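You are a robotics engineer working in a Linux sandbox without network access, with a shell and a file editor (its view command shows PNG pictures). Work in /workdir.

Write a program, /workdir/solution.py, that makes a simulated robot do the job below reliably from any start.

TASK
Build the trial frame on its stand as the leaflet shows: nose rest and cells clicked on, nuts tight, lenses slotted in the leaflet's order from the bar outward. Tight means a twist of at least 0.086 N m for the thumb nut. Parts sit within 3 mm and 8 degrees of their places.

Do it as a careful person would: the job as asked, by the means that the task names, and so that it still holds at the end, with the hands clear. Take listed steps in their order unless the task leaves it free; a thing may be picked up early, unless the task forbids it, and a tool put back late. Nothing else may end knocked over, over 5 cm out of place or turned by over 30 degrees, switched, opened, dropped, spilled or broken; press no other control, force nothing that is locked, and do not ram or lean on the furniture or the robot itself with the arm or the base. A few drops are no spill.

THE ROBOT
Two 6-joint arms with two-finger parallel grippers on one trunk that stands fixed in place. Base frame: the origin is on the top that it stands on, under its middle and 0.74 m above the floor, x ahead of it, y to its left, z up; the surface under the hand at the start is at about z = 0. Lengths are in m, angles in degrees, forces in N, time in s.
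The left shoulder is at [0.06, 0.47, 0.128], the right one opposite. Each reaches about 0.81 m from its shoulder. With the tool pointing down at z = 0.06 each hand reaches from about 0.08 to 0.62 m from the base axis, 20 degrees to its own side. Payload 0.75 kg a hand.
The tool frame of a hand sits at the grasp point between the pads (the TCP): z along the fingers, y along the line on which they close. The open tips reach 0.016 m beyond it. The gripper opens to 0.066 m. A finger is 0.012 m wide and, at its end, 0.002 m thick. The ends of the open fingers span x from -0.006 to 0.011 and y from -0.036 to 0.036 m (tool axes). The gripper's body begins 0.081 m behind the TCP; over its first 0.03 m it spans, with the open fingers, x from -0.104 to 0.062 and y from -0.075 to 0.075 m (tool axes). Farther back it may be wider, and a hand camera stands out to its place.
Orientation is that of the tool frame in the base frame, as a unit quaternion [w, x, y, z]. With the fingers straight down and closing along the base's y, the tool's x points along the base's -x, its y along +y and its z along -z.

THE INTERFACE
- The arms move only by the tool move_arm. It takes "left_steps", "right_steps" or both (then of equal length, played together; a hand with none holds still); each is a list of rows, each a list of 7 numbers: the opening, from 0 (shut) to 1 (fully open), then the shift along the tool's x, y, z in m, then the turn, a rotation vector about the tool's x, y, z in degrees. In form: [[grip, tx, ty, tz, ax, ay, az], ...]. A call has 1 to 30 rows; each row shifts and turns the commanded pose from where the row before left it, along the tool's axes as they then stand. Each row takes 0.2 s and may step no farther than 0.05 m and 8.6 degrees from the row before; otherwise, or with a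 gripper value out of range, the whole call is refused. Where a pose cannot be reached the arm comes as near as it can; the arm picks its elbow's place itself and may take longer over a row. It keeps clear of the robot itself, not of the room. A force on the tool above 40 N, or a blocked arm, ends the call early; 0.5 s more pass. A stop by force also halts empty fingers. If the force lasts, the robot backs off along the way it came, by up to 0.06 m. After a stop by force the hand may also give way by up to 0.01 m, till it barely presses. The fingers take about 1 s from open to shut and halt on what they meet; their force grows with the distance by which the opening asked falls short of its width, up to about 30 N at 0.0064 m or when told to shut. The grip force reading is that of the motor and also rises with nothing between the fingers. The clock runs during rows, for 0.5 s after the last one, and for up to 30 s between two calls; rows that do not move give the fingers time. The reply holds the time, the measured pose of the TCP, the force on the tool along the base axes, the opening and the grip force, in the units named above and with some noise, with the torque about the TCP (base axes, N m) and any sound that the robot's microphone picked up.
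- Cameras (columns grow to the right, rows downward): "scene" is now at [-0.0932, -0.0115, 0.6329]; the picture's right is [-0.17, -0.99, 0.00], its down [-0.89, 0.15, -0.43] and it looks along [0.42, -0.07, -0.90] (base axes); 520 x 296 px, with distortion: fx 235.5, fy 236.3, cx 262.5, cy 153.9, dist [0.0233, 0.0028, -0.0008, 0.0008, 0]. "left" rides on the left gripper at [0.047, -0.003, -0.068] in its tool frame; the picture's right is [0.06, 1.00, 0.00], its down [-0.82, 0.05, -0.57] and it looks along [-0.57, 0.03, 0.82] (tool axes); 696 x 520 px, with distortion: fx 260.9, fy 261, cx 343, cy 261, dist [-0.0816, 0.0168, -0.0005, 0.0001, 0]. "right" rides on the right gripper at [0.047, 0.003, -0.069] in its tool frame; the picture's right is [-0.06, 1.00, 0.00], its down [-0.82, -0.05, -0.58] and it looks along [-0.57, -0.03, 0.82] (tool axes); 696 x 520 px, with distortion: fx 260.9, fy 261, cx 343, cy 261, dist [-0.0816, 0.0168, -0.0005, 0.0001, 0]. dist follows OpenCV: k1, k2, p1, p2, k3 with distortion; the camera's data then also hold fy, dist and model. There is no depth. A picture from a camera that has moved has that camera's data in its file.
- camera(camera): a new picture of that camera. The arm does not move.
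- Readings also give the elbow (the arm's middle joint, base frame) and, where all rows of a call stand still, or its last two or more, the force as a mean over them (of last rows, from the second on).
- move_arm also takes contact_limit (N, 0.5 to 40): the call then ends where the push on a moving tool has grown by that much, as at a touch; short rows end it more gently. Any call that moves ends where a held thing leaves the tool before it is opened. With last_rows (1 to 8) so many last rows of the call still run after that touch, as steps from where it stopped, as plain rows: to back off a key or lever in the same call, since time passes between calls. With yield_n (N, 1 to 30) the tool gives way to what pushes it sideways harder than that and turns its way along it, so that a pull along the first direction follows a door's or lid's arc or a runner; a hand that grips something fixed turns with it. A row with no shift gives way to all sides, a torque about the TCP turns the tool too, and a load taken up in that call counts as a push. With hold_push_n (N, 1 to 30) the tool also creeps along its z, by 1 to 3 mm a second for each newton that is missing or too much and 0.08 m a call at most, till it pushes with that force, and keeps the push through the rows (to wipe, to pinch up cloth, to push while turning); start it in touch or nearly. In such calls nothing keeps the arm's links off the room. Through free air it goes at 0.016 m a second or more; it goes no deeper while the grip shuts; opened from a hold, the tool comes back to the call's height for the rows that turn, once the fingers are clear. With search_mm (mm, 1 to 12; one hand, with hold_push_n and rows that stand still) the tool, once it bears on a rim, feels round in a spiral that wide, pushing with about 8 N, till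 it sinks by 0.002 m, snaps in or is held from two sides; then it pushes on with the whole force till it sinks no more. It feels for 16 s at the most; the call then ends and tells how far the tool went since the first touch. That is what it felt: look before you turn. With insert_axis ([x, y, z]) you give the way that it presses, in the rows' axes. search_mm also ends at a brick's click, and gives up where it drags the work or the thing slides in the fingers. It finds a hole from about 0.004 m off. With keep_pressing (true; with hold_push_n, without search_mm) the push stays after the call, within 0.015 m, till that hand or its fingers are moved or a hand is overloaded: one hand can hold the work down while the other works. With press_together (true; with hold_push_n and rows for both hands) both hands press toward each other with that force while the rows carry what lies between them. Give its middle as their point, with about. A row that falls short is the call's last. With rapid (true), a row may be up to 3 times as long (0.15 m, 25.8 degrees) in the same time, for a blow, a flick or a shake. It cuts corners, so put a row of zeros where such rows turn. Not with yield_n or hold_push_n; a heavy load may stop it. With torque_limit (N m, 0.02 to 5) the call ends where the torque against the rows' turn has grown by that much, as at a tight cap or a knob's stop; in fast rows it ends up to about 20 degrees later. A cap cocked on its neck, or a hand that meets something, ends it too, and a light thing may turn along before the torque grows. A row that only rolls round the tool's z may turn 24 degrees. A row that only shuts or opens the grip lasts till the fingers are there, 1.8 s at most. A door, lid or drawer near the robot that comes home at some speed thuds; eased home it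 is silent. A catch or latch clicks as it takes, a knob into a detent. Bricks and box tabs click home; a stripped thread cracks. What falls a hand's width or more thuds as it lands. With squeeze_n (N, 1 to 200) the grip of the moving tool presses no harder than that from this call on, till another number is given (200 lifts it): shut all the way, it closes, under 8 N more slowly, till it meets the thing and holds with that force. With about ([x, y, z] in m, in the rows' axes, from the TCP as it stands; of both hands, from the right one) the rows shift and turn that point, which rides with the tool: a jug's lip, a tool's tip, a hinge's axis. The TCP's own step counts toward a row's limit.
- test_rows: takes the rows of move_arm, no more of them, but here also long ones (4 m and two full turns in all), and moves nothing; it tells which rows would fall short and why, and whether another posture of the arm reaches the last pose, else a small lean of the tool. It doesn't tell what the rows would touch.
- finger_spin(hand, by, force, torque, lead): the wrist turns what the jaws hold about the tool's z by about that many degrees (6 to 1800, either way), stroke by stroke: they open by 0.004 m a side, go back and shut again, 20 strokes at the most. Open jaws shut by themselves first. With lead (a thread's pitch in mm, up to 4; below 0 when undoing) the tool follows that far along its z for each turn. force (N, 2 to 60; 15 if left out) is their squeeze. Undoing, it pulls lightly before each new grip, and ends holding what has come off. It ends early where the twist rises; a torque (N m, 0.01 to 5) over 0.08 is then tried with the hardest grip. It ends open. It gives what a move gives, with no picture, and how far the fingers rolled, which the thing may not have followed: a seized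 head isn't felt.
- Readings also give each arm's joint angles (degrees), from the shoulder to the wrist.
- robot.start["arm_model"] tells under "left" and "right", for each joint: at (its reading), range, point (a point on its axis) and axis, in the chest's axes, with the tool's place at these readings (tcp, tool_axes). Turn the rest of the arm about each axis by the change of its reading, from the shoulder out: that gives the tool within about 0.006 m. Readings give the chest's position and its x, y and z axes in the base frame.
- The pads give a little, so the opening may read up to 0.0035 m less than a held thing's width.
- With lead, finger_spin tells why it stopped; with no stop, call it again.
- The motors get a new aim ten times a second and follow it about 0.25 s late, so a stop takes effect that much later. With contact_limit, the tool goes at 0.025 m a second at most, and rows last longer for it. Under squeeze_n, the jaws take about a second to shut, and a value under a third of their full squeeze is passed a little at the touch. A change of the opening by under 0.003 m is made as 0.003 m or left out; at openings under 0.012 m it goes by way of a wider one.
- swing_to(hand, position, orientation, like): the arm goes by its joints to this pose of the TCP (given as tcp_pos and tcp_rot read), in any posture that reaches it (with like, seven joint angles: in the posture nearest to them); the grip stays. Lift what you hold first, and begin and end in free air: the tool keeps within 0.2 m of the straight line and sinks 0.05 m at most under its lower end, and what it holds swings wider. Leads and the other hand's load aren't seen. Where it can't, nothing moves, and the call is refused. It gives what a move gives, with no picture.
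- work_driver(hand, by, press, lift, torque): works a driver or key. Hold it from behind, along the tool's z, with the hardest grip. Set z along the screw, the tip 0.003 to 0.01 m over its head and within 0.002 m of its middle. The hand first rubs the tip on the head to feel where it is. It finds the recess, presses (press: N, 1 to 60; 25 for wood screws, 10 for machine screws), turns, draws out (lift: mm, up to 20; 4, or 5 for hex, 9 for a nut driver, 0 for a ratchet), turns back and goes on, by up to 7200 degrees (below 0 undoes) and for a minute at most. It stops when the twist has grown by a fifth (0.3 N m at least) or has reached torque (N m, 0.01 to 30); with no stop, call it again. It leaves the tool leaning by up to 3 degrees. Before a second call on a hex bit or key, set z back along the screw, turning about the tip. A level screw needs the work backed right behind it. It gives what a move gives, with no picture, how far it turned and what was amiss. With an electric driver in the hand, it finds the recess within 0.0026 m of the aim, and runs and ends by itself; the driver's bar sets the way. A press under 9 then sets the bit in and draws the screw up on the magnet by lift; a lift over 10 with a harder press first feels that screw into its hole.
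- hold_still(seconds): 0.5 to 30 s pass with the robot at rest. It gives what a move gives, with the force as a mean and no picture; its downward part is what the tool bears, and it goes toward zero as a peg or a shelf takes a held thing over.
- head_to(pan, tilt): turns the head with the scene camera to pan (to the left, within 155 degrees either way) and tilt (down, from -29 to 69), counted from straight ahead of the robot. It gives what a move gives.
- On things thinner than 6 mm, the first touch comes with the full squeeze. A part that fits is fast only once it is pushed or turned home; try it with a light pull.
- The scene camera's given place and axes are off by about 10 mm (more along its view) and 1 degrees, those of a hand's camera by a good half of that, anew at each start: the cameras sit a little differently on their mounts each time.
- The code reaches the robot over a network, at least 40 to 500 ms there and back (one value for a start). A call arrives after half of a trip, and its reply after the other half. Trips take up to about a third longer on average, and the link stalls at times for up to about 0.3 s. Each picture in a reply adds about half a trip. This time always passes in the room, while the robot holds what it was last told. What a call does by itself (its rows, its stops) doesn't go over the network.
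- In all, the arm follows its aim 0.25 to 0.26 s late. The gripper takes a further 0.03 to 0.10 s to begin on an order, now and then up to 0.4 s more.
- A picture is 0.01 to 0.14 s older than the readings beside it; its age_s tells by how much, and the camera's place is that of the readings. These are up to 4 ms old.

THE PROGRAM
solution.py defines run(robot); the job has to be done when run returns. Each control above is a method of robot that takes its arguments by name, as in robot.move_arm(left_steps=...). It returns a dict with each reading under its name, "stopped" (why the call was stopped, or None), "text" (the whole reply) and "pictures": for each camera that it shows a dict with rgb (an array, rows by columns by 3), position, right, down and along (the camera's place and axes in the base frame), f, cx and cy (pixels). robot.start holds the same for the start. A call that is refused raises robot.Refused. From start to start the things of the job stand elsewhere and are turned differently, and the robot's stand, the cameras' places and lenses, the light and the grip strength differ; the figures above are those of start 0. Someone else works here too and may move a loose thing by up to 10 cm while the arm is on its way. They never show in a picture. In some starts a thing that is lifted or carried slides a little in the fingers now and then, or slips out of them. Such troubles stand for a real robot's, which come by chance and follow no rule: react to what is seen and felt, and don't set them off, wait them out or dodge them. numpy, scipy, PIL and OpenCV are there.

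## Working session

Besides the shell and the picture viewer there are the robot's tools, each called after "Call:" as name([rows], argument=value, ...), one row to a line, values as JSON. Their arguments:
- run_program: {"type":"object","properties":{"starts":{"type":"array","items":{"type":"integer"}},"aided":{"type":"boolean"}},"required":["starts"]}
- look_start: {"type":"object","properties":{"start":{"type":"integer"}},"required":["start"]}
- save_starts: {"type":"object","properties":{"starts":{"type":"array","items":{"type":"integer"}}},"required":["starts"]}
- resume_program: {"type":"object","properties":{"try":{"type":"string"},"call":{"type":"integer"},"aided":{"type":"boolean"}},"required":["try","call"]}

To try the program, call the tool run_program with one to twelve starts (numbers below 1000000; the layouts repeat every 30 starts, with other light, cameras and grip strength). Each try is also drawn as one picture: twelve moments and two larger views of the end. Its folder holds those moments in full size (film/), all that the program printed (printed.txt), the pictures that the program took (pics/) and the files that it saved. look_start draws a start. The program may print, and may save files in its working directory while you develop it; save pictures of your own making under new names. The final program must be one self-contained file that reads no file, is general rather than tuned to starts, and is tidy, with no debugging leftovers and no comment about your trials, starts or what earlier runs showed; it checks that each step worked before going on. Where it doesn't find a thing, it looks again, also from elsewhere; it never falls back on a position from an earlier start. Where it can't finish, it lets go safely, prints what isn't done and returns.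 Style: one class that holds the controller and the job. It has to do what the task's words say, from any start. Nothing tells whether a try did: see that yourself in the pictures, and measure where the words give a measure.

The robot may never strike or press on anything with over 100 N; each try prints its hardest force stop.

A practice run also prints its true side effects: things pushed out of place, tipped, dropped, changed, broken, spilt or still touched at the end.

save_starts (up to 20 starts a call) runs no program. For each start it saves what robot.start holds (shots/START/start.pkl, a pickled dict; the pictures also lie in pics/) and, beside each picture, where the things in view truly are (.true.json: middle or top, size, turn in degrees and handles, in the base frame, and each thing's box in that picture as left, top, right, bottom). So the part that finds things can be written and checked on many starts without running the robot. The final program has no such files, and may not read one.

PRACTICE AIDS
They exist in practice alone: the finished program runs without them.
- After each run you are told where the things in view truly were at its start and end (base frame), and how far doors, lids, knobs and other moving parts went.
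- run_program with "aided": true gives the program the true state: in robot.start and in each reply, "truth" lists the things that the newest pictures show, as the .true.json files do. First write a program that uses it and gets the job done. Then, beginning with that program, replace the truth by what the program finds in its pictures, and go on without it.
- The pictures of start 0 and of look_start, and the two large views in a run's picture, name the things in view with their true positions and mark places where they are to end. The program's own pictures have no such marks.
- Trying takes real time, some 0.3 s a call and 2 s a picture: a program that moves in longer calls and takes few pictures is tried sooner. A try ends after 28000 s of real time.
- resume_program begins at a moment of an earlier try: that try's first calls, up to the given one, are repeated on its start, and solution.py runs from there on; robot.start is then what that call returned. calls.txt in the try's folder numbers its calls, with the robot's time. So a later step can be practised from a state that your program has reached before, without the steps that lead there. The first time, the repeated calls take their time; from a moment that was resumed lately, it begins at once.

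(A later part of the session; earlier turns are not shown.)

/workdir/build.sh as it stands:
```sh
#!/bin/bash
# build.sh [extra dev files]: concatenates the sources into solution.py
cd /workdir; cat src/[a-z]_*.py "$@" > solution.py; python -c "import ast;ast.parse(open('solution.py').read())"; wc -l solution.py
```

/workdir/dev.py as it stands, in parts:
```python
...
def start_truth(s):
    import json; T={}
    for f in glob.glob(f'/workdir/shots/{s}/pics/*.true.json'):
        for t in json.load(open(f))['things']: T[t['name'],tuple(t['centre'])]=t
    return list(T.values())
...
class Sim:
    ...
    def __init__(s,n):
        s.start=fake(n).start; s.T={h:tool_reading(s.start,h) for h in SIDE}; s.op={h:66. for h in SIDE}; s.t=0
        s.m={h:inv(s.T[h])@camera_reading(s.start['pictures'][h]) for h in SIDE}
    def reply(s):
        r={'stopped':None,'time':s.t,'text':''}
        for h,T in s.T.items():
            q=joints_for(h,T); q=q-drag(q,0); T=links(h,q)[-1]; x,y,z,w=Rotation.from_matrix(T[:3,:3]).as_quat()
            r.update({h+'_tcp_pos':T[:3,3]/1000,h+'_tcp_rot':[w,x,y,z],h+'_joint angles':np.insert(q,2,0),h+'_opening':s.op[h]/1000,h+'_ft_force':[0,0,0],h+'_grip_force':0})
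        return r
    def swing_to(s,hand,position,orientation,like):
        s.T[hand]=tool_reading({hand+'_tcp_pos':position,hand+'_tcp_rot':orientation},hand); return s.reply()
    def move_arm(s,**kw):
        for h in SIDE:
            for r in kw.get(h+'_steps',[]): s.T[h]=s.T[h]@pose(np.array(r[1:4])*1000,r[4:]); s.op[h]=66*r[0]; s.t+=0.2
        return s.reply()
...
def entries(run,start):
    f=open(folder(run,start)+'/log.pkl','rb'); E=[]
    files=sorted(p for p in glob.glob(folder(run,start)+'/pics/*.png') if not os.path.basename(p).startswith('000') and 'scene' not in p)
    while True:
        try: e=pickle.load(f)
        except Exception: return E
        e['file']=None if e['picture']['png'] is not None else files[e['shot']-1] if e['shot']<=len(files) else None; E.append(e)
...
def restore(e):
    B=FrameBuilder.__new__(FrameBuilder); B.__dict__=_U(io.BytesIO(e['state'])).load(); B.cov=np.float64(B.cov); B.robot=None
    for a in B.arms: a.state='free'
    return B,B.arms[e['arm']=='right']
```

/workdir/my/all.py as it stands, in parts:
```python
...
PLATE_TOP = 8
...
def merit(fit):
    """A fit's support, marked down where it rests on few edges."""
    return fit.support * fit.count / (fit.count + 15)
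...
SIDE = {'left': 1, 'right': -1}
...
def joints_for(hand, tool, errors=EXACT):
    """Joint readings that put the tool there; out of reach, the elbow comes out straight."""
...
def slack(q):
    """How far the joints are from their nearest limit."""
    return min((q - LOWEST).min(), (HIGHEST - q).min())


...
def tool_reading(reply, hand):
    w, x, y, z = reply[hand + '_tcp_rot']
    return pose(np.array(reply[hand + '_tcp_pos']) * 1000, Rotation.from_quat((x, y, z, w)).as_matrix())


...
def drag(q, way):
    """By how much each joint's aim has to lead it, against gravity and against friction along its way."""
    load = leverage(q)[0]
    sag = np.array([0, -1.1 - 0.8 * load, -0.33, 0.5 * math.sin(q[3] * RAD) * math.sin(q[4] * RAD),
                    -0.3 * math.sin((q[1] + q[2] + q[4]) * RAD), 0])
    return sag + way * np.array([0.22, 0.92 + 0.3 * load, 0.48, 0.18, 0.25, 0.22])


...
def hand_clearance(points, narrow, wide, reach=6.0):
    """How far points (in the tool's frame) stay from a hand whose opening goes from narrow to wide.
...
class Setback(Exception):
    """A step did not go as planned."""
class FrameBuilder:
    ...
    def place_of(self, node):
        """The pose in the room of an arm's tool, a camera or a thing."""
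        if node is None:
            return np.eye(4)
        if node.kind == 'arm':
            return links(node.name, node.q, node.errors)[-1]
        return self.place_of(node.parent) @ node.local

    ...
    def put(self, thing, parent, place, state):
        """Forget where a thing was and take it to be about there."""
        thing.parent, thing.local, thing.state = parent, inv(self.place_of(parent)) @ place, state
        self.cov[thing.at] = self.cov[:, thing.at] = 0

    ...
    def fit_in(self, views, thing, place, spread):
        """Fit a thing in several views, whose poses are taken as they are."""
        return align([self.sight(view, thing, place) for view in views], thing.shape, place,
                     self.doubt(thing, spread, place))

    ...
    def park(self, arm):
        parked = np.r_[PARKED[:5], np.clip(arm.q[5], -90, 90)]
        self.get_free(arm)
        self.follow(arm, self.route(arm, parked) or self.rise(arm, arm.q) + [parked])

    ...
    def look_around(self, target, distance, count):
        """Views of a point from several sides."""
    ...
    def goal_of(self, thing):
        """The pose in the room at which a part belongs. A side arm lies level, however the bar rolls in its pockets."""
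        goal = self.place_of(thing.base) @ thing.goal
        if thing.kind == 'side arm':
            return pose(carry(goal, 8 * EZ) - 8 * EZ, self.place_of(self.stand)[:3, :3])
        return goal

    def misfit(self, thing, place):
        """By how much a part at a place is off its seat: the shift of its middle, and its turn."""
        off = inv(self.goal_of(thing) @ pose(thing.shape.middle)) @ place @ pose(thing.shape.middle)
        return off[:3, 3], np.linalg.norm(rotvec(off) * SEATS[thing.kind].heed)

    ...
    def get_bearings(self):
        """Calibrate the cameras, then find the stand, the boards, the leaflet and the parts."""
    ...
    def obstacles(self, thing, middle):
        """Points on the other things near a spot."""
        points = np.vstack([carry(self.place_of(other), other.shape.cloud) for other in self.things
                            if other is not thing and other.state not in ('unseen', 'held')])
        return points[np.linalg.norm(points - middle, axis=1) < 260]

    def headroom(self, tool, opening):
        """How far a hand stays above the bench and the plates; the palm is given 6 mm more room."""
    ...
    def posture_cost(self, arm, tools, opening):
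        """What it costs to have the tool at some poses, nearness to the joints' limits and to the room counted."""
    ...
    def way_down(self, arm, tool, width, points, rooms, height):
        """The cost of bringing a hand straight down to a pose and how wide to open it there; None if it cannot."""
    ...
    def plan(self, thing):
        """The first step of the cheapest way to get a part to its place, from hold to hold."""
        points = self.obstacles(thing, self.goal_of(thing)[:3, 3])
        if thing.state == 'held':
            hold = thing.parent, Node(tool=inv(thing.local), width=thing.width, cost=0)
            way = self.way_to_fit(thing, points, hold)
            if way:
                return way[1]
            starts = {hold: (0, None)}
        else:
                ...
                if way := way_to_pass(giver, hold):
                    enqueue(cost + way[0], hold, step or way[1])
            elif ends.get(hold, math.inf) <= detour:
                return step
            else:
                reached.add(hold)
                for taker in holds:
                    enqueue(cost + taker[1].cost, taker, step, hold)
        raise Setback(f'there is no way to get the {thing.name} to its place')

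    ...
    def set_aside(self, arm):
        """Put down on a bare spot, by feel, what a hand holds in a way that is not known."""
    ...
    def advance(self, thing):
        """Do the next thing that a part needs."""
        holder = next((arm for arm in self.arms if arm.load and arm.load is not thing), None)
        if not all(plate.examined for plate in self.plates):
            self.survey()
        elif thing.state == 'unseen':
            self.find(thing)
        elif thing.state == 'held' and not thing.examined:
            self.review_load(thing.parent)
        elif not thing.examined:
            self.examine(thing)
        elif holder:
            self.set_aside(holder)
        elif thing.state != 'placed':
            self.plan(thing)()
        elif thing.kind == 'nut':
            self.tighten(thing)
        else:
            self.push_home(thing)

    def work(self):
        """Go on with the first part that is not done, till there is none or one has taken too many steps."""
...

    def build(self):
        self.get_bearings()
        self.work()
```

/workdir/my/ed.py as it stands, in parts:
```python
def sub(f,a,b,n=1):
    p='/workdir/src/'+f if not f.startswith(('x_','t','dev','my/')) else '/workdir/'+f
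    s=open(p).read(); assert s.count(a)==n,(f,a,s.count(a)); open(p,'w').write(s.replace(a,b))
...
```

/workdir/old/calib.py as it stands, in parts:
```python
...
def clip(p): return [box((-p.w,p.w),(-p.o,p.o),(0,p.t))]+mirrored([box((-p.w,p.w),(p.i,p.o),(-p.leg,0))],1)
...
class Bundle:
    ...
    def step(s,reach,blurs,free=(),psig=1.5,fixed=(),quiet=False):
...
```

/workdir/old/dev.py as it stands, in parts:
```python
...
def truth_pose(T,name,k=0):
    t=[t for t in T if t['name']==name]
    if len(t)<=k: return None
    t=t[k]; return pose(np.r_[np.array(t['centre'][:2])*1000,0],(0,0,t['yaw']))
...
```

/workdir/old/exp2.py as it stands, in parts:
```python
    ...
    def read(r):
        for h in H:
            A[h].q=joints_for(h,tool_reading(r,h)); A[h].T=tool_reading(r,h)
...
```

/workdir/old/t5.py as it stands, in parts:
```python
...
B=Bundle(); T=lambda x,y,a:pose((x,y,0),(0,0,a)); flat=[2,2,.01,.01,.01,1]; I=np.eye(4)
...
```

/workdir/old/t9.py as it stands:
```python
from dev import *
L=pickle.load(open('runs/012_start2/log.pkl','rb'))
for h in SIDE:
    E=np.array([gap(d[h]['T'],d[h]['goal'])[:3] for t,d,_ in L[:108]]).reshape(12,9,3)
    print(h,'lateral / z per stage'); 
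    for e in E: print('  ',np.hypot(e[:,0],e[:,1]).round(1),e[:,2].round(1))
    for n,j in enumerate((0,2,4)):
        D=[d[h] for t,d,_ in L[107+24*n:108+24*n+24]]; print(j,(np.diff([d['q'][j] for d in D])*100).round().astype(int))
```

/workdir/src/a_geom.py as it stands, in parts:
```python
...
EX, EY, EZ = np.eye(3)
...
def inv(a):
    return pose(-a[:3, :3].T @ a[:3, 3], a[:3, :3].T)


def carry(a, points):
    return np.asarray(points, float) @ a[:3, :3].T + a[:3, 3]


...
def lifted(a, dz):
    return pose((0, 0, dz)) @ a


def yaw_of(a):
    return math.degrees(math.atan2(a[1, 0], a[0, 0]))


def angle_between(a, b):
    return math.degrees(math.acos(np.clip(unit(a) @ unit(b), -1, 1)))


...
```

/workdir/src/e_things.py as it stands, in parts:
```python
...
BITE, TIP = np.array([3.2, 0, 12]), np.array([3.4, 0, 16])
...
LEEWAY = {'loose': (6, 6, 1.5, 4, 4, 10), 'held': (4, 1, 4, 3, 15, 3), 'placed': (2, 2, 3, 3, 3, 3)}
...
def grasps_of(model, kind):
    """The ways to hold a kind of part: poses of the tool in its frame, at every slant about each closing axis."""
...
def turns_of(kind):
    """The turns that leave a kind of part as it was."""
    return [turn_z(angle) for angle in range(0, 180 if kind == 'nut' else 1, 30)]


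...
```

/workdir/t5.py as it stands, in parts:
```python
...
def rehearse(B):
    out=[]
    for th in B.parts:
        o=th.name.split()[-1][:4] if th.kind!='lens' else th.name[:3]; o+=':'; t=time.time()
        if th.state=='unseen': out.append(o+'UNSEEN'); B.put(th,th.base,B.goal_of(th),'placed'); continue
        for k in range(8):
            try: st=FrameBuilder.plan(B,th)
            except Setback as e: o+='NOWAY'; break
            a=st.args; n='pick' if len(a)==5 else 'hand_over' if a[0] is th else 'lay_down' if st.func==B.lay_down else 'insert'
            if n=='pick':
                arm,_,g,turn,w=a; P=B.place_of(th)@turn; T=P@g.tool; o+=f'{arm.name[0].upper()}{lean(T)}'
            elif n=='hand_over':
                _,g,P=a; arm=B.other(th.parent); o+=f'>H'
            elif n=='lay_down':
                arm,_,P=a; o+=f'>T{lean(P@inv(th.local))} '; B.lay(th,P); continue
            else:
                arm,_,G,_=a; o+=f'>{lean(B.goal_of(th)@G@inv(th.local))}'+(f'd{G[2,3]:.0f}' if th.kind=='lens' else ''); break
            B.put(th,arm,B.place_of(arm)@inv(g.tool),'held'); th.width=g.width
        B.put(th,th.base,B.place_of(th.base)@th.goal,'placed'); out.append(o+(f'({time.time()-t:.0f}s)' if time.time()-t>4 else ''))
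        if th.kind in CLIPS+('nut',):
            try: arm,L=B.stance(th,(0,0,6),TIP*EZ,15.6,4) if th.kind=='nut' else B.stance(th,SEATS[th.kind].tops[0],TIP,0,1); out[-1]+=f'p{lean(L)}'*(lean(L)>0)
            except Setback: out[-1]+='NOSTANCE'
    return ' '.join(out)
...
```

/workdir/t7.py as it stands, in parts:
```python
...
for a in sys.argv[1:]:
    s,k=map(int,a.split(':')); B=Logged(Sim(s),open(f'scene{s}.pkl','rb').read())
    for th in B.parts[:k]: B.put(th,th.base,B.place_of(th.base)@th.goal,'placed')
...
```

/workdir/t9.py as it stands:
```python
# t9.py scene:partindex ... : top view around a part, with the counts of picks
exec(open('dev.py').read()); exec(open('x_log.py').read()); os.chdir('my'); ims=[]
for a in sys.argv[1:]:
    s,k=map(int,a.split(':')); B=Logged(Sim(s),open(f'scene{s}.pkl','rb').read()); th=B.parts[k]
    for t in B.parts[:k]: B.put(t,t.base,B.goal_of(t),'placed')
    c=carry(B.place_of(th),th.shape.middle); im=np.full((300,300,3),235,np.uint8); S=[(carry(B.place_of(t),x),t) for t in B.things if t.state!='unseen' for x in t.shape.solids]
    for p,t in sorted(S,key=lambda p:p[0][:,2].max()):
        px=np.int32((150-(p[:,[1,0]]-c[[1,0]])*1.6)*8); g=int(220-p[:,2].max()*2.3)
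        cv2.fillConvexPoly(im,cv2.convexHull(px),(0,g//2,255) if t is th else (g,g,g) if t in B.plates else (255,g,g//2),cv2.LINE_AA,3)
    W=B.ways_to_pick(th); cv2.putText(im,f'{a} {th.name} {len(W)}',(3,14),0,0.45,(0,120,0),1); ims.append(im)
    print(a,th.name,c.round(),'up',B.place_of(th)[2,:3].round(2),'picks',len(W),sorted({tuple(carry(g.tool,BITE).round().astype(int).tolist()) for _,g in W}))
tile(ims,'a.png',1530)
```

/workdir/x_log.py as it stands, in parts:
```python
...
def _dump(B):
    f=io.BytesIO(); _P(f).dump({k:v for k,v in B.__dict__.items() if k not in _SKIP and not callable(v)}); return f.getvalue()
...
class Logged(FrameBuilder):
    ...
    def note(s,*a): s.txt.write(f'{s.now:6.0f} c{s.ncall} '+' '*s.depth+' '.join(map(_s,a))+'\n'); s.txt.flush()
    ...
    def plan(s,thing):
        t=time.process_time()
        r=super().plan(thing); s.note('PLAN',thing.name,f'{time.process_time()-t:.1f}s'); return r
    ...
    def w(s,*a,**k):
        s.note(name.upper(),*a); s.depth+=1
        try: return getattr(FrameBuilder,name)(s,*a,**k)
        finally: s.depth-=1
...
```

```bash
cd /workdir; python t9.py 1:3 9:6 13:7 19:7 1:7 5:7
```

```text
1:3 right cell [482. 130.  23.] up [-0.9 -0.2 -0.3] picks 0 []
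9:6 left nut [345. 114.   9.] up [0. 0. 1.] picks 0 []
13:7 right nut [203. 299.   6.] up [ 0.  0. -1.] picks 14 [(0, 0, 5), (0, 0, 8)]
19:7 right nut [243. 150.   7.] up [ 0.1 -0.1 -1. ] picks 1 [(0, 0, 5)]
1:7 right nut [202. 172.  10.] up [-0.  1. -0.] picks 28 [(0, 0, 6)]
5:7 right nut [272. 142.   8.] up [-0.  1. -0.] picks 6 [(0, 0, 5), (0, 0, 8)]
```

View /workdir/my/a.png

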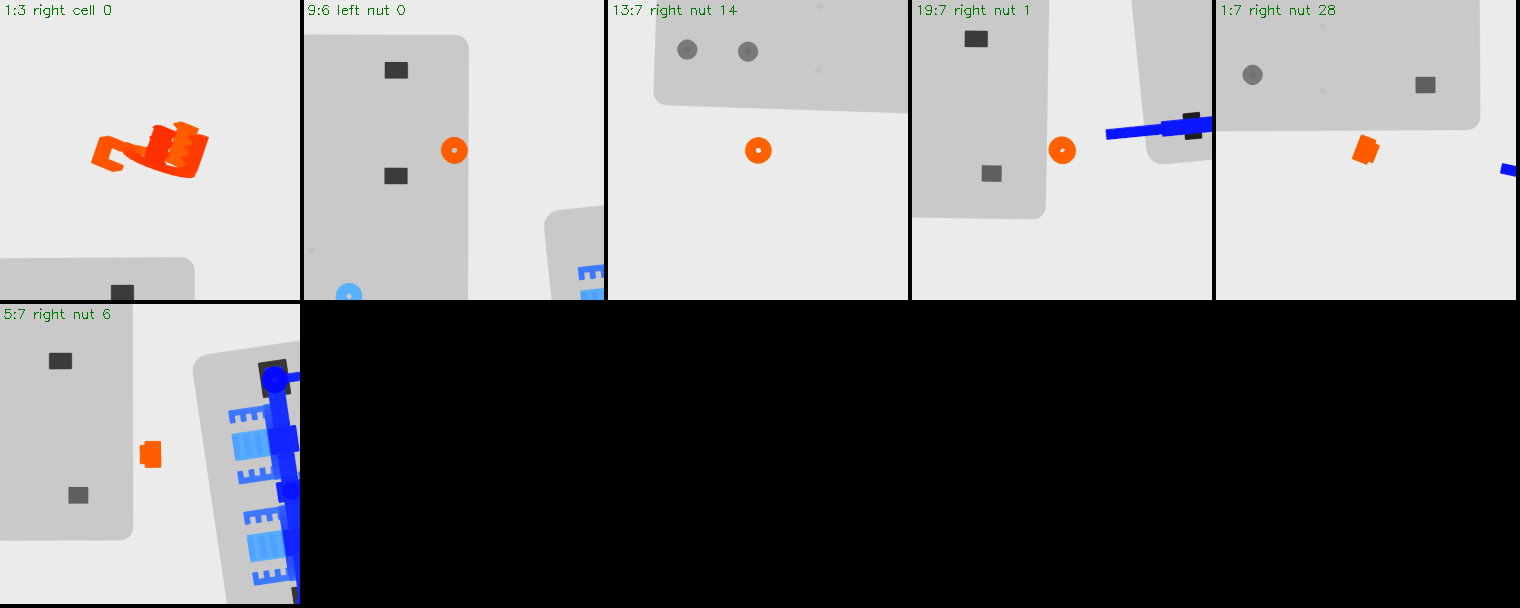

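```bash
cd /workdir; cat > my/q3.py <<'E'
exec(open('dev.py').read()); exec(open('x_log.py').read()); os.chdir('my')
from collections import Counter
for a in sys.argv[1:]:
    s,k=map(int,a.split(':')); B=Logged(Sim(s),open(f'scene{s}.pkl','rb').read()); th=B.parts[k]
    for t in B.parts[:k]: B.put(t,t.base,B.goal_of(t),'placed')
    P=B.place_of(th); print(a,th.name,'low',carry(P,th.shape.hull)[:,2].min().round(1),'mid',carry(P,th.shape.middle),'leaflet',B.leaflet[:3,3],yaw_of(B.leaflet),'top',PLATE_TOP)
    print([ (t['name'],np.round(np.array(t['centre'])*1000),t['tilt']) for t in start_truth(s) if th.kind.split()[-1] in t['name']])
    pts=B.obstacles(th,P[:3,3]); own=carry(P,th.shape.cloud); C=Counter()
    for arm,g,turn in itertools.product(B.arms[:1],grasps_of(th.model,th.kind),turns_of(th.kind)):
        T=P@turn@g.tool; key=tuple(carry(g.tool,BITE).round().astype(int).tolist())
        if abs(T[2,1])>=0.5 or angle_between(T[:3,2],-EZ)>66: continue
        q=joints_for(arm.name,T,arm.errors)
        if slack(q)<0: r='reach'
        elif B.posture_cost(arm,[T,lifted(T,12)],g.width+8)==math.inf: r='room'
        elif B.headroom(T,g.width+8)+1.2<0.2: r='floor'
        elif not (w:=B.way_down(arm,T,g.width,pts,(24,14,8),12)): r='things'
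        elif not all(hand_clearance(carry(inv(lifted(T,z)),own),w[1],w[1])>1 for z in (5,12,22)): r='own'
        else: r='ok'
        C[key,r]+=1
    print(sorted(C.items()))
E
python my/q3.py 1:3 9:6 19:7
```

```text
1:3 right cell low 1.7 mid [481.6 129.5  23. ] leaflet [480. -35.   0.] 2.0 top 8
[('lens cell', array([427., 125.,  18.]), 125), ('lens cell', array([323., 148.,  42.]), 1)]
[(((-20, -18, -39), 'reach'), 2), (((-20, -18, -39), 'room'), 16), (((0, 0, -2), 'room'), 6), (((20, -18, -39), 'reach'), 3), (((20, -18, -39), 'room'), 11)]
9:6 left nut low 2.4 mid [344.6 113.9   8.7] leaflet [490. -35.   0.] -2.0 top 8
[('thumb nut', array([259., 177.,  14.]), 0), ('thumb nut', array([349., 113.,  14.]), 0)]
[(((0, 0, 5), 'floor'), 90), (((0, 0, 5), 'reach'), 13), (((0, 0, 5), 'room'), 5), (((0, 0, 8), 'floor'), 80), (((0, 0, 8), 'reach'), 12), (((0, 0, 8), 'room'), 4), (((0, 0, 9), 'floor'), 11), (((0, 0, 9), 'reach'), 1)]
19:7 right nut low -0.0 mid [243.3 150.3   6.9] leaflet [460. -20.   0.] 0.0 top 8
[('thumb nut', array([248., 149.,   7.]), 90), ('thumb nut', array([308., 137.,   6.]), 0)]
[(((0, 0, 5), 'floor'), 74), (((0, 0, 5), 'ok'), 1), (((0, 0, 5), 'reach'), 9), (((0, 0, 5), 'things'), 20), (((0, 0, 8), 'floor'), 94), (((0, 0, 8), 'reach'), 10)]
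```

```bash
cd /workdir; cat src/b_models.py; sed -n 1,190p src/d_arms.py
```

```text
# ---------------------------------------------------------------------------
# The things of the job. In each, x runs along the bar, z is up and the front
# is toward -y, as they stand in the finished frame.
# ---------------------------------------------------------------------------

PLATE_TOP = 8


def moved(solids, by):
    return [s + np.array(by, float) for s in solids]


def wall(span, foot, top, heights, axis=0):
    """A wall drawn out along an axis that narrows from its foot to its top."""
    low, knee, high = heights
    return prism([(foot[0], low), (foot[1], low), (foot[1], knee), (top[1], high),
                  (top[0], high), (foot[0], knee)], span, axis)


def stand_solids():
    side = wall((60.3, 78.3), (5.5, 8.4), (6.6, 8.4), (64, 70, 72))
    front = [box((60.3, 81.6), (-8.4, 8.4), (8, 64)), *mirrored([side], 1),
             wall((-8.4, 8.4), (78.7, 81.6), (79.7, 81.6), (64, 70, 72), 1)]
    rear = [box((-7.8, 7.8), (-4.9, 4.9), (8, 76.3)),
            *mirrored([wall((-4.9, 4.9), (5.2, 7.8), (6.1, 7.8), (76.3, 80.5, 82.3), 1)])]
    return {'teal': [plate(91.7, 79.7, 9.8, 8)]
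            + mirrored(moved(front, (0, -30, 0)) + moved(rear, (70, 50, 0)))}


def parts_board_solids():
    posts = [box((48.2, 61.8), (y - 4.7, y + 4.7), (8, 70)) for y in (12, 78)]
    posts.append(box((60.2, 71.8), (-76.7, -67.3), (8, 54.3)))
    posts += [prism(circle(1.7, (2, y), 8), (8, 12)) for y in (-75, -35)]
    rest = [box((-7.9, 7.9), (75.1, 84.9), (8, 42)), *mirrored([box((5.6, 7.9), (75.1, 84.9), (42, 48))]),
            prism(circle(5.9), (8, 43)), prism(circle(1.7, count=8), (43, 46.5))]
    return {'wood': [plate(99.8, 99.8, 7.7, 8)],
            'steel': posts + moved(rest, (-42, -65, 0)) + moved(rest, (-80, -65, 0))}


def lens_board_solids():
    holder = mirrored([box((-21.5, 21.5), (2.7, 4.9), (8, 24.2))], 1)
    holder += mirrored([box((20.3, 21.5), (-2.7, 2.7), (8, 24.2))])
    rest = [box((-4.8, 4.8), (-8.4, 8.4), (8, 20)), *mirrored([box((-4.8, 4.8), (6, 8.4), (20, 24))], 1)]
    holders = [s for x in (-62, 0, 62) for y in (-8, -68) for s in moved(holder, (x, y, 0))]
    return {'wood': [plate(99.8, 99.8, 7.7, 8)], 'steel': holders + mirrored(moved(rest, (55, 62, 0)))}


def bar_solids():
    stud = np.vstack([prism(circle(1.9, (70, 0), 16), (0, 8.8)), prism(circle(0.6, (70, 0), 16), (11,))])
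    ribs = [box((x - 0.4, x + 0.4), (-4.8, 4.8), (0, 2.2)) for x in (7.9, 21.8, 42)]
    return {'dark': [box((-77.8, 77.8), (-4.9, 4.9), (-11.8, 0))], 'steel': mirrored([stud] + ribs)}


def clip_solids(half):
    return [box((-half, half), (-8.35, 8.35), (0, 4)), *mirrored([box((-half, half), (5.5, 8.35), (-11, 0))], 1)]


def cell_solids():
    jaw = [box((19.9, 22.9), (-31.3, -9), (-45, -33.1))]
    floor = [box((-8.2, 8.2), (-31.3, -9), (-58, -55.2))]
    for y in (-8.9, -15.9, -22.9, -29.9):
        jaw.append(wall((15.5, 19.9), (y - 1.4, y + 1.4), (y - 0.2, y + 0.2), (-45, -33.5, -31.2)))
        floor.append(wall((-6.6, 6.6), (y - 1.4, y + 1.4), (y - 0.2, y + 0.2), (-55.2, -53, -50.5)))
    hoop = ring(17, 23.3, (-9, -5.7), 1, (0, -35.7)) + [box((-7.8, 7.8), (-9, -5.7), (-14.5, -9))]
    return {'steel': clip_solids(7.8) + hoop + mirrored(jaw) + floor}


def nose_rest_solids():
    pad = carry(pose((5.85, 0, -33.3), (0, -30, 0)), box((-1.3, 1.3), (6.3, 19.6), (-7.6, 7.6)))
    return {'orange': clip_solids(5.9) + [prism(circle(5.15), (4, 11.8))],
            'steel': [box((-2.9, 2.9), (6, 9.3), (-27, -8.6))], 'pale': mirrored([pad])}


def side_arm_solids():
    hook = carry(pose((0, 115.3, -9), (-46.5, 0, 0)), box((-2.85, 2.85), (-23, 23), (-3.8, 3.8)))
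    return {'steel': ring(2.8, 6.5, (0, 3), count=16) + [box((-2.4, 2.4), (5, 23.5), (0, 3))],
            'dark': [box((-4.4, 4.4), (22.6, 99), (0.2, 9.6)), hook]}


def nut_solids():
    return {'brass': ring(2.35, 7.8, (3, 12)) + ring(2.35, 5.5, (0, 3))}


def lens_solids(colour):
    return {colour: ring(13.6, 18.85, (-1.35, 1.35), 1, count=32) + [box((-6.7, 6.7), (-1.35, 1.35), (17, 40.6))]}


def finger_solids():
    """The finger on the +y side of a shut hand, in the tool's frame."""
    def piece(*outline):
        return np.array([(x, y, z) for x, z in outline for y in (
            0.111 * (16 - z) - 0.33, np.interp(z, (-42, -35.5, 16), (25.5, 21.7, 1.7)))])

    bulge = [(19.43 + 7.75 * math.cos(a * RAD), -49.63 + 7.75 * math.sin(a * RAD))
             for a in (45, 25, 5, -15, -35, -55, -72)]
    front, back = [(8.23, 16), (11.93, -1), (19.42, -35.5)], [(-1.47, 16), (-7.97, -1), (-21.1, -35.5)]
    hole = [(2.07, -1), (8.58, -35.5), (9.89, -42.4), (18.86, -51.9), (20.2, -52.6), (17.63, -54.7),
            (-18.45, -54.7), (-11.1, -35.5)]
    neck, heel, toe = (18.9, -38), (-19.5, -58.1), (18.85, -58.1)
    return [piece(*front[:2], *back[:2]), piece(*front[1:], *hole[:2]), piece(front[2], neck, *hole[1:3]),
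            piece(neck, *bulge[:4], *hole[2:4]), piece(*bulge[3:], toe, *hole[3:5]), piece(toe, *hole[4:6]),
            piece(toe, heel, *hole[5:7]), piece(*back[1:], hole[0], hole[7]),
            piece(back[2], (-26.1, -48.6), (-26.9, -52), (-26.7, -54.6), heel, *hole[6:]),
            box((-19.5, 18.85), (7.9, 25.5), (-70.15, -58.1))]
# ---------------------------------------------------------------------------
# The arms: six joints each, and the errors by which they differ from their readings.
# ---------------------------------------------------------------------------

SIDE = {'left': 1, 'right': -1}
UPPER, BEND, FORE, TOOL = 305.94, 11.25, 299.87, 199.82
LOWEST = np.array([-172, -100, 27, -150, 12, -172])
HIGHEST = np.array([172, 68, 172, 150, 123, 172])
PARKED = np.array([10.0, -25, 105, 0, 88, 0])
# Newton metres by which each joint resists a turn of one degree.
STIFFNESS = np.array([1.1, 6.7, 5.7, 0.25, 0.94, 0.26])
# Spread of: joint offsets, sag of shoulder and elbow, the base's pose, link lengths, the tool's pose.
ERROR_SPREAD = np.array([1, 1.5, 1.5, 2.5, 2.5, 2.5, 0.5, 0.5, 9, 9, 5, 0.5, 0.5, 0.5, 1.5, 1.5,
                         0.7, 0.7, 0.7, 0.2, 0.2, 0.2])
EXACT = np.zeros(len(ERROR_SPREAD))


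def turn_y(angle, p=(0, 0, 0)):
    c, s = math.cos(angle * RAD), math.sin(angle * RAD)
    return np.array([[c, 0, s, p[0]], [0, 1, 0, p[1]], [-s, 0, c, p[2]], [0, 0, 0, 1]])


def turn_z(angle, p=(0, 0, 0)):
    c, s = math.cos(angle * RAD), math.sin(angle * RAD)
    return np.array([[c, -s, 0, p[0]], [s, c, 0, p[1]], [0, 0, 1, p[2]], [0, 0, 0, 1]])


def leverage(q):
    """How gravity loads the shoulder and the elbow."""
    fore = math.sin((q[1] + q[2]) * RAD)
    return np.array([math.sin((q[1] + BEND) * RAD) + 0.6 * fore, fore]) - (1.0, 0.9)


def arm_base(hand, errors):
    return pose(errors[8:11] + (60, 470 * SIDE[hand], 128), errors[11:14])


def links(hand, q, errors=EXACT):
    """Frames of the six joints and of the tool."""
    q = q + errors[:6]
    q[1:3] += errors[6:8] * leverage(q)
    side, frames = -SIDE[hand], [arm_base(hand, errors)]
    for step in (turn_z(side * q[0]), turn_y(q[1] + BEND), turn_y(q[2] - BEND, (0, 0, UPPER + errors[14])),
                 turn_z(side * q[3], (0, 0, FORE + errors[15])), turn_y(q[4]), turn_z(side * q[5]),
                 pose(errors[16:19] + (0, 0, TOOL), errors[19:22])):
        frames.append(frames[-1] @ step)
    return frames[1:]


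def joints_for(hand, tool, errors=EXACT):
    """Joint readings that put the tool there; out of reach, the elbow comes out straight."""
    flange = inv(arm_base(hand, errors)) @ tool @ inv(pose(errors[16:19] + (0, 0, TOOL), errors[19:22]))
    x, y, z = flange[:3, 3]
    upper, fore = UPPER + errors[14], FORE + errors[15]
    elbow = math.acos(min(1, max(-1, (x * x + y * y + z * z - upper ** 2 - fore ** 2) / (2 * upper * fore))))
    lift = math.atan2(math.hypot(x, y), z) - math.atan2(fore * math.sin(elbow), upper + fore * math.cos(elbow))
    heading = math.atan2(y, x)
    w = (turn_z(heading / RAD) @ turn_y((lift + elbow) / RAD)).T @ flange
    side = -SIDE[hand]
    q = np.array([side * heading, lift, elbow, side * math.atan2(w[1, 2], w[0, 2]),
                  math.acos(min(1, max(-1, w[2, 2]))), side * math.atan2(w[2, 1], -w[2, 0])]) / RAD
    q[1:3] += (-BEND, BEND)
    q[1:3] -= errors[6:8] * leverage(q)
    return q - errors[:6]


def slack(q):
    """How far the joints are from their nearest limit."""
    return min((q - LOWEST).min(), (HIGHEST - q).min())


def error_jacobian(hand, q, errors):
    """The tool's motion, in the room's frame, for each of the arm's errors."""
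    frames = links(hand, q, errors)
    moves = [adjoint(f) for f in frames]
    axes = np.array([m[:, 4] if k in (1, 2, 4) else -SIDE[hand] * m[:, 5] for k, m in enumerate(moves[:6])]).T
    return np.c_[axes, axes[:, 1:3] * leverage(q), adjoint(pose(frames[0][:3, 3])),
                 moves[1][:, 2], moves[2][:, 2], moves[6]]


def yielding(hand, q, point, force):
    """By how much the joints' aims have to lead them for a point of the tool to push with a force."""
    at = carry(links(hand, q)[-1], point)
    slope = (adjoint(pose(-at)) @ error_jacobian(hand, q, EXACT))[:3, :6]
    return force @ slope / (1000 * RAD) / STIFFNESS


def leaning(hand, tool, pivot, lean):
    """A pose of the tool turned about a point in the room, so that the fingers point away from the shoulder."""
    axis = unit(np.cross(pivot - arm_base(hand, EXACT)[:3, 3], EZ))
    return pose(pivot, lean * axis) @ pose(-pivot) @ tool


def tool_reading(reply, hand):
    w, x, y, z = reply[hand + '_tcp_rot']
    return pose(np.array(reply[hand + '_tcp_pos']) * 1000, Rotation.from_quat((x, y, z, w)).as_matrix())


def joint_reading(reply, hand):
    """The joints' angles, refined by the tool's pose, which is read more finely."""
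    q = np.delete(reply[hand + '_joint angles'], 2)
    tool = links(hand, q)[-1]
    weight = np.array([1, 1, 1, 1.3, 1.3, 1.3])
    slope = (adjoint(pose(-tool[:3, 3])) @ error_jacobian(hand, q, EXACT)[:, :6]) * weight[:, None]
    miss = gap(tool_reading(reply, hand), tool) * weight
    return q + np.linalg.solve(slope.T @ slope + np.eye(6), slope.T @ miss)


def camera_reading(picture):
    axes = np.array([picture['right'], picture['down'], picture['along']], float).T
    return pose(np.array(picture['position']) * 1000, Rotation.from_matrix(axes).as_matrix())


def drag(q, way):
    """By how much each joint's aim has to lead it, against gravity and against friction along its way."""
    load = leverage(q)[0]
    sag = np.array([0, -1.1 - 0.8 * load, -0.33, 0.5 * math.sin(q[3] * RAD) * math.sin(q[4] * RAD),
                    -0.3 * math.sin((q[1] + q[2] + q[4]) * RAD), 0])
    return sag + way * np.array([0.22, 0.92 + 0.3 * load, 0.48, 0.18, 0.25, 0.22])


def between(a, b, share):
    return nudge(a, gap(b, a) * share)


def pointing(direction, side):
    """Axes with z along a direction and x as nearly as may be toward a side."""
    z = unit(direction)
    y = unit(np.cross(z, side))
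    return np.c_[np.cross(y, z), y, z]


FINGERS = finger_solids()
# For keeping clear of things: a finger as plain wedges, and the rail, wrist, bracket and camera of a hand.
FINGER = make_shape({'dark': [
    np.vstack([box((-2, 8.5), (0, 1.9), (16,)), box((-21.5, 19.5), (0, 22), (-35.5,))]),
    box((-27, 27), (0, 26), (-81, -35.5))]})
PALM = make_shape({'dark': [
    box((-22, 22), (-75, 75), (-103, -81)), prism(circle(38, count=8), (-235, -101)),
    box((-104, -20), (-24, 24), (-135, -81)), box((20, 62), (-16, 16), (-110, -62))]})
FINGER_ROOT = box((-21, 19), (8, 26), (-85, -68))
FOREARM = make_shape({'dark': [box((-35, 35), (-40, 40), (-310, 30))]})
PALM_CLOUD = PALM.cloud[np.unique((PALM.cloud / 9).round(), axis=0, return_index=True)[1]]
FINGER_CLOUD = FINGER.cloud[np.unique((FINGER.cloud / 3).round(), axis=0, return_index=True)[1]]


def both_fingers(points, opening):
    points = points + (0, opening / 2, 0)
    return [points, points * (1, -1, 1)]


def hand_cloud(opening):
    return np.vstack([PALM_CLOUD, *both_fingers(FINGER_CLOUD, opening)])


def hand_hull(opening):
    return np.vstack([PALM.hull, *both_fingers(FINGER.hull, opening)])


def hand_clearance(points, narrow, wide, reach=6.0):
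    """How far points (in the tool's frame) stay from a hand whose opening goes from narrow to wide.

    The palm is given 4 mm more room than the fingers.
    """
    if len(points) == 0:
        return reach
    folded, y = points.copy(), np.abs(points[:, 1])
    folded[:, 1] = np.minimum(y - narrow / 2, np.maximum(y - wide / 2, 1.0))
    return -max(depth_in(FINGER, folded, reach).max(), depth_in(PALM, points, reach + 4).max() + 4)


# Balls (x, y, z, radius) that cover a hand, for keeping it from the other arm and the room.
HAND_BALLS = np.array([(2, 18, -5, 26), (2, -18, -5, 26), (0, 32, -50, 36), (0, -32, -50, 36), (0, 48, -92, 36),
                       (0, -48, -92, 36), (-72, 0, -108, 46), (42, 0, -86, 34), (0, 0, -125, 48), (0, 0, -190, 48)])
MAST_BALLS = np.linspace((0, 0, 30, 50), (-60, 0, 630, 50), 12)
# The middle of what a hand's camera sees beside the fingers, as a direction in the tool's frame.
SIGHT = np.array([-0.156, 0, 0.988])
DOWN = np.diag([-1.0, 1.0, -1.0])


def arm_balls(hand, q, errors):
    frames = links(hand, q, errors)
    shoulder, elbow, wrist = (frames[k][:3, 3] for k in (1, 2, 3))
    limbs = np.vstack([np.linspace(shoulder, elbow, 5), np.linspace(elbow, wrist, 7)[1:-1]])
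    return np.vstack([np.c_[limbs, np.full(len(limbs), 50)],
                      np.c_[carry(frames[6], HAND_BALLS[:, :3]), HAND_BALLS[:, 3]]])


def ball_gap(a, b):
    return (np.linalg.norm(a[:, None, :3] - b[:, :3], axis=2) - a[:, 3:] - b[:, 3]).min()
```

```bash
cd /workdir; cat > my/q4.py <<'E'
# estimate vs truth for all loose parts at the time of scene.pkl
exec(open('dev.py').read()); import re
TN={'bridge bar':'bar','lens cell':'cell','thumb nut':'nut','nose rest':'nose rest','side arm':'side arm'}
run=int(sys.argv[1])
for s in sys.argv[2:]:
    E=entries(run,int(s)); k=next((i for i,e in enumerate(E) if 'pick' in e['where']),len(E)-1); B,_=restore(E[k]); o=[]
    last={}
    for e in E[:k+1]:
        seen={}
        for t in e['truth'] or []: seen.setdefault(t['name'],[]).append(t)
        for n,v in seen.items(): last[n]=v+[t for t in last.get(n,[]) if all(np.linalg.norm(np.array(t['centre'])-u['centre'])>0.004 for u in v)]
    for th in B.parts[1:8]:
        if th.state=='unseen': o.append(th.name+' UNSEEN'); continue
        P=B.place_of(th); m=carry(P,th.shape.middle); c=[t for n,v in last.items() if TN.get(n)==th.model for t in v]
        t=min(c,key=lambda t:np.linalg.norm(np.array(t['centre'])*1000-m)); d=m-np.array(t['centre'])*1000; tilt=angle_between(P[:3,2],EZ)
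        if np.linalg.norm(d[:2])>9 or abs(d[2])>3 or abs(tilt-t['tilt'])>8: o.append(f"{th.name} est{m.round()} t{tilt:.0f} true{np.round(np.array(t['centre'])*1000)} t{t['tilt']}")
    print(s,'; '.join(o))
E
python my/q4.py 19 0 1 2 3 4 5 6 7 8 9 10 11 12 13 14 16 19 20 21 24 2>&1 | tail -30; ls runs | grep -E "^01[89]" | tr '\n' ' '; sed -n '/^def sweep/,/^def [a-z_]*(/p' src/c_vision.py
```

```text
Traceback (most recent call last):
  File "/workdir/my/q4.py", line 6, in <module>
    E=entries(run,int(s)); k=next((i for i,e in enumerate(E) if 'pick' in e['where']),len(E)-1); B,_=restore(E[k]); o=[]
  File "<string>", line 65, in entries
FileNotFoundError: [Errno 2] No such file or directory: '/workdir/runs/019_start0/log.pkl'
018_start16 018_start2 018_start24 019_start10 019_start106 019_start11 019_start13 019_start136 019_start14 019_start166 019_start46 019_start5 019_start7 019_start76 019_start8 def sweep(views, edges, shape, rests, low, high, count):
    """The likeliest poses of a shape that lies on the bench or on a plate, between two corners."""
    cell, layer = 2.0, 4.0
    pad = int(shape.radius / cell) + 3
    xs, ys = (np.arange(a - pad * cell, b + pad * cell, cell) for a, b in zip(low, high))
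    middle = np.r_[(low + high) / 2, 0]

    @functools.cache
    def seen_from(level):
        pixels = [pixels_of(view, level_grid(xs, ys, level * layer)) for view in views]
        return pixels, 255 / np.maximum(sum(sample(view.clear, p) for view, p in zip(views, pixels)), 1)

    @functools.cache
    def evidence(level, channel):
        (pixels, scale), total = seen_from(level), 0
        for view, maps, p in zip(views, edges, pixels):
            if isinstance(channel, str):
                total += sample(paint(view, channel) * view.clear, p)
            else:
                dx, dy = np.diff(pixels_of(view, [middle, middle + rot((0, 0, 22.5 * channel)) @ EY]), axis=0)[0]
                total += sample(maps[round(math.atan2(dx, -dy) * 8 / math.pi) % 8], p)
        return np.uint16(total * scale)

    def mean_over(points, channels):
        total = np.zeros((len(ys) - 2 * pad, len(xs) - 2 * pad), np.uint16)
        for (x, y, level), channel in zip((points / (cell, cell, layer)).round().astype(int).tolist(), channels):
            total += evidence(level, channel)[pad + y:y - pad, pad + x:x - pad]
        return total * np.float32(1 / 255 / len(points))

    found = []
    for rest in rests:
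        point, inward, material = top_outline(shape, rest, 70)
        for yaw, level in itertools.product(np.linspace(0, 360, int(1.3 * shape.radius), False), (0, PLATE_TOP)):
            turn = turn_z(yaw, (0, 0, level))
            at, towards = carry(turn, point), inward @ turn[:3, :3].T
            channels = np.round(np.arctan2(towards[:, 1], towards[:, 0]) * 8 / math.pi).astype(int) % 8
            score = (mean_over(at, channels.tolist())
                     * mean_over((at + 1.5 * towards)[::3], [MATERIALS[m] for m in material[::3]]))
            found += [(score[r, c], pose((xs[c + pad], ys[r + pad], 0)) @ turn @ rest) for r, c in peaks(score, 3, 5)]
    best = []
    for _, place in sorted(found, key=lambda f: -f[0]):
        near = [b for b in best if np.linalg.norm(carry(b, shape.middle) - carry(place, shape.middle)) < 12]
        if len(near) < 6 and all(np.linalg.norm(gap(b, place)[3:]) > 25 for b in near):
            best.append(place)
        if len(best) == count:
            break
    return best


def merit(fit):
```

```bash
cd /workdir; python - <<'E'
exec(open('/workdir/my/ed.py').read())
sub('l_job','''    def build(self):
        self.get_bearings()
        self.work()
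''','''    def check_frame(self):
        """Look over the finished frame from several sides."""
        views = self.look_around(carry(self.place_of(self.stand), (0, -25, 60)), 170, 3)
        for part in self.parts:
            fit = self.fit_in(views, part, self.place_of(part), LEEWAY['placed'])
            self.note('final', part.name, float(merit(fit)), fit.count, *self.misfit(part, fit.place))

    def build(self):
        self.get_bearings()
        self.work()
        self.check_frame()
        for arm in self.arms:
            self.park(arm)
''')
sub('l_job','''            self.plan(thing)()
''','''            step = self.plan(thing)
            if step is None:
                self.note('NOWAY', thing.name)
                thing.examined, thing.steps = False, thing.steps + 3
                if thing.state == 'held':
                    self.set_aside(thing.parent)
            else:
                step()
''')
sub('j_plan','''        raise Setback(f'there is no way to get the {thing.name} to its place')''','''        return None''')
sub('j_plan','''from hold to hold."""''','''from hold to hold; None if there is none."""''')
E
sed -i "s/            try: st=FrameBuilder.plan(B,th)/            st=FrameBuilder.plan(B,th)/; s/            except Setback as e: o+='NOWAY'; break/            if st is None: o+='NOWAY'; break/" t5.py
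sed -i "s/h+'_ft_force':\[0,0,0\],/h+'_ft_force':[0,0,0],h+'_torque':[0,0,0],/" dev.py
cat > my/d4.py <<'E'
# dry run of the handling code on the kinematic stand-in, with looks faked
exec(open('dev.py').read()); exec(open('x_log.py').read()); os.chdir('my')
s=int(sys.argv[1]); S=Sim(s); B=Logged(S,open(f'scene{s}.pkl','rb').read()); B.heard=''; B.touched=False
for t in B.things: t.done=False; t.steps=t.misses=0; t.examined=True
for a in B.arms: a.examined=True
def look(arm,*things): return SimpleNamespace(seen=B.things,arm=arm)
B.look=look; th0=B.take_hold
def take_hold(arm,thing,grasp):
    S.op[arm.name]=grasp.width; sg=B.set_grip; B.set_grip=lambda *a:None; arm.grip=grasp.width/66; arm.opening=grasp.width; th0(arm,thing,grasp); B.set_grip=sg
B.take_hold=take_hold; B.aside=lambda *a:np.zeros((1,3))
ph=B.push_home
def push_home(t):
    try: ph(t)
    except Setback: t.done=True
B.push_home=push_home
B.twist_on=lambda arm: 0.3
SKIP=8; B.work()
E
cat my/ed.py; time python my/d4.py 2; grep -cE "SETBACK" my/log.txt; grep -E "SETBACK|NOWAY|TIGHTEN|stroke|twist" my/log.txt | head -30; tail -3 my/log.txt
```

```text
def sub(f,a,b,n=1):
    p='/workdir/src/'+f if not f.startswith(('x_','t','dev','my/')) else '/workdir/'+f
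    s=open(p).read(); assert s.count(a)==n,(f,a,s.count(a)); open(p,'w').write(s.replace(a,b))
def fn(f,name,new):
    "replace a def (method or function) by new text; empty text deletes it"
    import re
    p='/workdir/src/'+f; s=open(p).read()
    m=re.search(r'^( *)(@functools.cache\n)?def '+name+r'\(.*?(?=^\1(?:def |# --|@|class |[A-Z_]+ = |# [A-Z])|^def |\Z)',s,re.S|re.M); assert m,(f,name)
    tail=m[0][len(m[0].rstrip('\n')):]
    open(p,'w').write(s[:m.start()]+(new.strip('\n')+tail if new.strip() else '')+s[m.end():])
25
    21 c26 SETBACK the bar does not go in
    50 c59 SETBACK the nose rest does not go in
    55 c67 SETBACK the nose rest does not go in
    61 c76 SETBACK the nose rest does not go in
    67 c85 SETBACK the nose rest does not go in
    73 c94 SETBACK the nose rest does not go in
    79 c103 SETBACK the nose rest does not go in
   118 c160 SETBACK the left cell does not go in
   126 c172 SETBACK the left cell does not go in
   134 c183 SETBACK the left cell does not go in
   142 c194 SETBACK the left cell does not go in
   149 c206 SETBACK the left cell does not go in
   157 c217 SETBACK the left cell does not go in
   202 c284 SETBACK the right cell does not go in
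   210 c296 SETBACK the right cell does not go in
   217 c307 SETBACK the right cell does not go in
   225 c318 SETBACK the right cell does not go in
   233 c330 SETBACK the right cell does not go in
   241 c342 SETBACK the right cell does not go in
   289 c407 SETBACK the left side arm does not go in
   294 c415 SETBACK the left side arm does not go in
   299 c423 SETBACK the left side arm does not go in
   305 c431 SETBACK the left side arm does not go in
   310 c439 SETBACK the left side arm does not go in
   315 c447 SETBACK the left side arm does not go in
   378 c543 TIGHTEN right nut
   388 c554  stroke 312.00 13.10 0.300 [0 0 0] [ 1.8 -1.7 -4.8]
   394 c556  stroke 312.00 13.10 0.300 [0 0 0] [ 1.8 -1.7 -4.8]
   400 c558  stroke 312.00 13.10 0.300 [0 0 0] [ 1.8 -1.7 -4.8]
   404 c561 TIGHTEN right nut
   438 c592  twist 0.300 -0.00 0.00
   439 c593  twist 0.300 -0.00 0.00
   440 c595  sits True [-0.   0.   0.1] 0.00 [0.1]Traceback (most recent call last):
  File "<stdin>", line 2, in <module>
  File "<string>", line 3, in sub
FileNotFoundError: [Errno 2] No such file or directory: '/workdir/src/l_job'

real	0m13.992s
user	0m14.064s
sys	0m0.112s
```

```bash
cd /workdir; sed -i "s|    p='/workdir/src/'+f if|    f+='' if '.' in f else '.py'\n    p='/workdir/src/'+f if|; s|    p='/workdir/src/'+f; s=|    p='/workdir/src/'+f+('' if '.' in f else '.py'); s=|" my/ed.py; python - <<'E'
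exec(open('/workdir/my/ed.py').read())
sub('l_job','''    def build(self):
        self.get_bearings()
        self.work()
''','''    def check_frame(self):
        """Look over the finished frame from several sides."""
        views = self.look_around(carry(self.place_of(self.stand), (0, -25, 60)), 170, 3)
        for part in self.parts:
            fit = self.fit_in(views, part, self.place_of(part), LEEWAY['placed'])
            self.note('final', part.name, float(merit(fit)), fit.count, *self.misfit(part, fit.place))

    def build(self):
        self.get_bearings()
        self.work()
        self.check_frame()
        for arm in self.arms:
            self.park(arm)
''')
sub('l_job','''            self.plan(thing)()
''','''            step = self.plan(thing)
            if step is None:
                self.note('NOWAY', thing.name)
                thing.examined, thing.steps = False, thing.steps + 3
                if thing.state == 'held':
                    self.set_aside(thing.parent)
            else:
                step()
''')
sub('j_plan','''        raise Setback(f'there is no way to get the {thing.name} to its place')''','''        return None''')
sub('j_plan','''from hold to hold."""''','''from hold to hold; None if there is none."""''')
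sub('dev.py','''            q=joints_for(h,T); q=q-drag(q,0); T=links''','''            q=s.q[h]; T=links''')
sub('dev.py','''s.op={h:66. for h in SIDE}; s.t=0
''','''s.op={h:66. for h in SIDE}; s.t=0; s.q={h:joints_for(h,s.T[h]) for h in SIDE}
''')
sub('dev.py','''    def swing_to(s,hand,position,orientation,like):
        s.T[hand]=tool_reading({hand+'_tcp_pos':position,hand+'_tcp_rot':orientation},hand); return s.reply()''','''    def play(s,h):
        a=joints_for(h,s.T[h]); s.q[h]=np.clip(s.q[h],a-drag(a,1),a-drag(a,-1))
    def swing_to(s,hand,position,orientation,like):
        s.T[hand]=tool_reading({hand+'_tcp_pos':position,hand+'_tcp_rot':orientation},hand); s.play(hand); return s.reply()''')
sub('dev.py','''s.op[h]=66*r[0]; s.t+=0.2''','''s.op[h]=66*r[0]; s.t+=0.2; s.play(h)''')
E
sed -i "s/; B.aside=lambda \*a:np.zeros((1,3))//" my/d4.py; echo "B.check_frame=lambda:0; [B.park(a) for a in B.arms]" >> my/d4.py
time python my/d4.py 2; grep -cE "SETBACK" my/log.txt; grep -E "SETBACK|NOWAY|TIGHTEN|stroke|twist" my/log.txt | head -30; tail -23 my/log.txt | cut -c1-200
```

```text
0
   185 c224 TIGHTEN left nut
   200 c236  stroke 312.00 13.10 0.300 [0 0 0] [0. 0. 0.]
   206 c238  stroke 312.00 13.10 0.300 [0 0 0] [0. 0. 0.]
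   212 c240  stroke 312.00 13.10 0.300 [0 0 0] [0. 0. 0.]
   216 c243 TIGHTEN left nut
   224 c254  stroke 312.00 13.10 0.300 [0 0 0] [-0. -0. -0.]
   230 c256  stroke 312.00 13.10 0.300 [0 0 0] [-0. -0. -0.]
   236 c258  stroke 312.00 13.10 0.300 [0 0 0] [-0. -0. -0.]
   240 c261 TIGHTEN left nut
   247 c272  stroke 312.00 13.10 0.300 [0 0 0] [-0. -0. -0.]
   251 c274  twist 0.300 -0.22 0.00
   251 c275  twist 0.300 -0.22 0.00
   274 c303 TIGHTEN right nut
   283 c314  stroke 312.00 13.10 0.300 [0 0 0] [-0.   0.   0.1]
   289 c316  stroke 312.00 13.10 0.300 [0 0 0] [-0.   0.   0.1]
   295 c318  stroke 312.00 13.10 0.300 [0 0 0] [-0.   0.   0.1]
   300 c321 TIGHTEN right nut
   307 c332  stroke 312.00 13.10 0.300 [0 0 0] [0.  0.  0.1]
   313 c334  stroke 312.00 13.10 0.300 [0 0 0] [0.  0.  0.1]
   319 c336  stroke 312.00 13.10 0.300 [0 0 0] [0.  0.  0.1]
   323 c339 TIGHTEN right nut
   330 c350  stroke 312.00 13.10 0.300 [0 0 0] [0. 0. 0.]
   334 c352  twist 0.300 0.22 0.00
   334 c353  twist 0.300 0.22 0.00
   423 c455  aside [0.1]
   423 c456  lower 0.02 0.00 [0 0 0] [ 0.1 -0.1  0. ]
   423 c457  opening 2.70
   424 c458 PLAN green lens 0.1s
   424 c458 INSERT right green lens [0. 0. 8. 0. 0. 0.] 16.70
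   434 c465  aside [0.1 0.1]
   434 c466  lower 6.00 5.02 [0 0 0] [0.1 0.1 0. ]
   434 c467  lower 3.00 2.05 [0 0 0] [0. 0. 0.]
   435 c468  lower 0.95 0.13 [0 0 0] [0. 0. 0.]
   436 c471  sits True [0. 0. 0.] 0.00 [0.]
   436 c471 PLAN white lens 5.9s
   436 c471 PICK right white lens grasp[ 0.  0. 38.]z[ 0.3  0.  -1. ]y[ 0. -1.  0.] [0. 0. 0. 0. 0. 0.] 26.70
   442 c478  aside [0.1]
   442 c479  lower 0.03 -0.00 [0 0 0] [ 0.1 -0.1  0. ]
   442 c480  opening 2.70
   443 c481 PLAN white lens 0.1s
   443 c481 INSERT right white lens [ 0.  0. 10.  0.  0.  0.] 16.70
   453 c489  aside [0.1 0.1]
   454 c490  lower 4.00 3.25 [0 0 0] [-0.1  0.1  0. ]
   454 c491  lower 1.00 0.37 [0 0 0] [-0.2  0.2  0. ]
   456 c494  sits True [0. 0. 0.] 0.00 [0.]
   456 c494 PARK left
   456 c495 PARK right
real	1m10.264s
user	1m10.117s
sys	0m0.216s
```

```bash
cd /workdir; cat > x_exp.py <<'E'

LIMIT,SKIP=2000,14
_gb=Logged.get_bearings
def get_bearings(B):
    _gb(B); open('scene.pkl','wb').write(_dump(B))
Logged.get_bearings=get_bearings
E
./build.sh x_log.py x_exp.py; python -c "import solution"
```

```text
2404 solution.py
```

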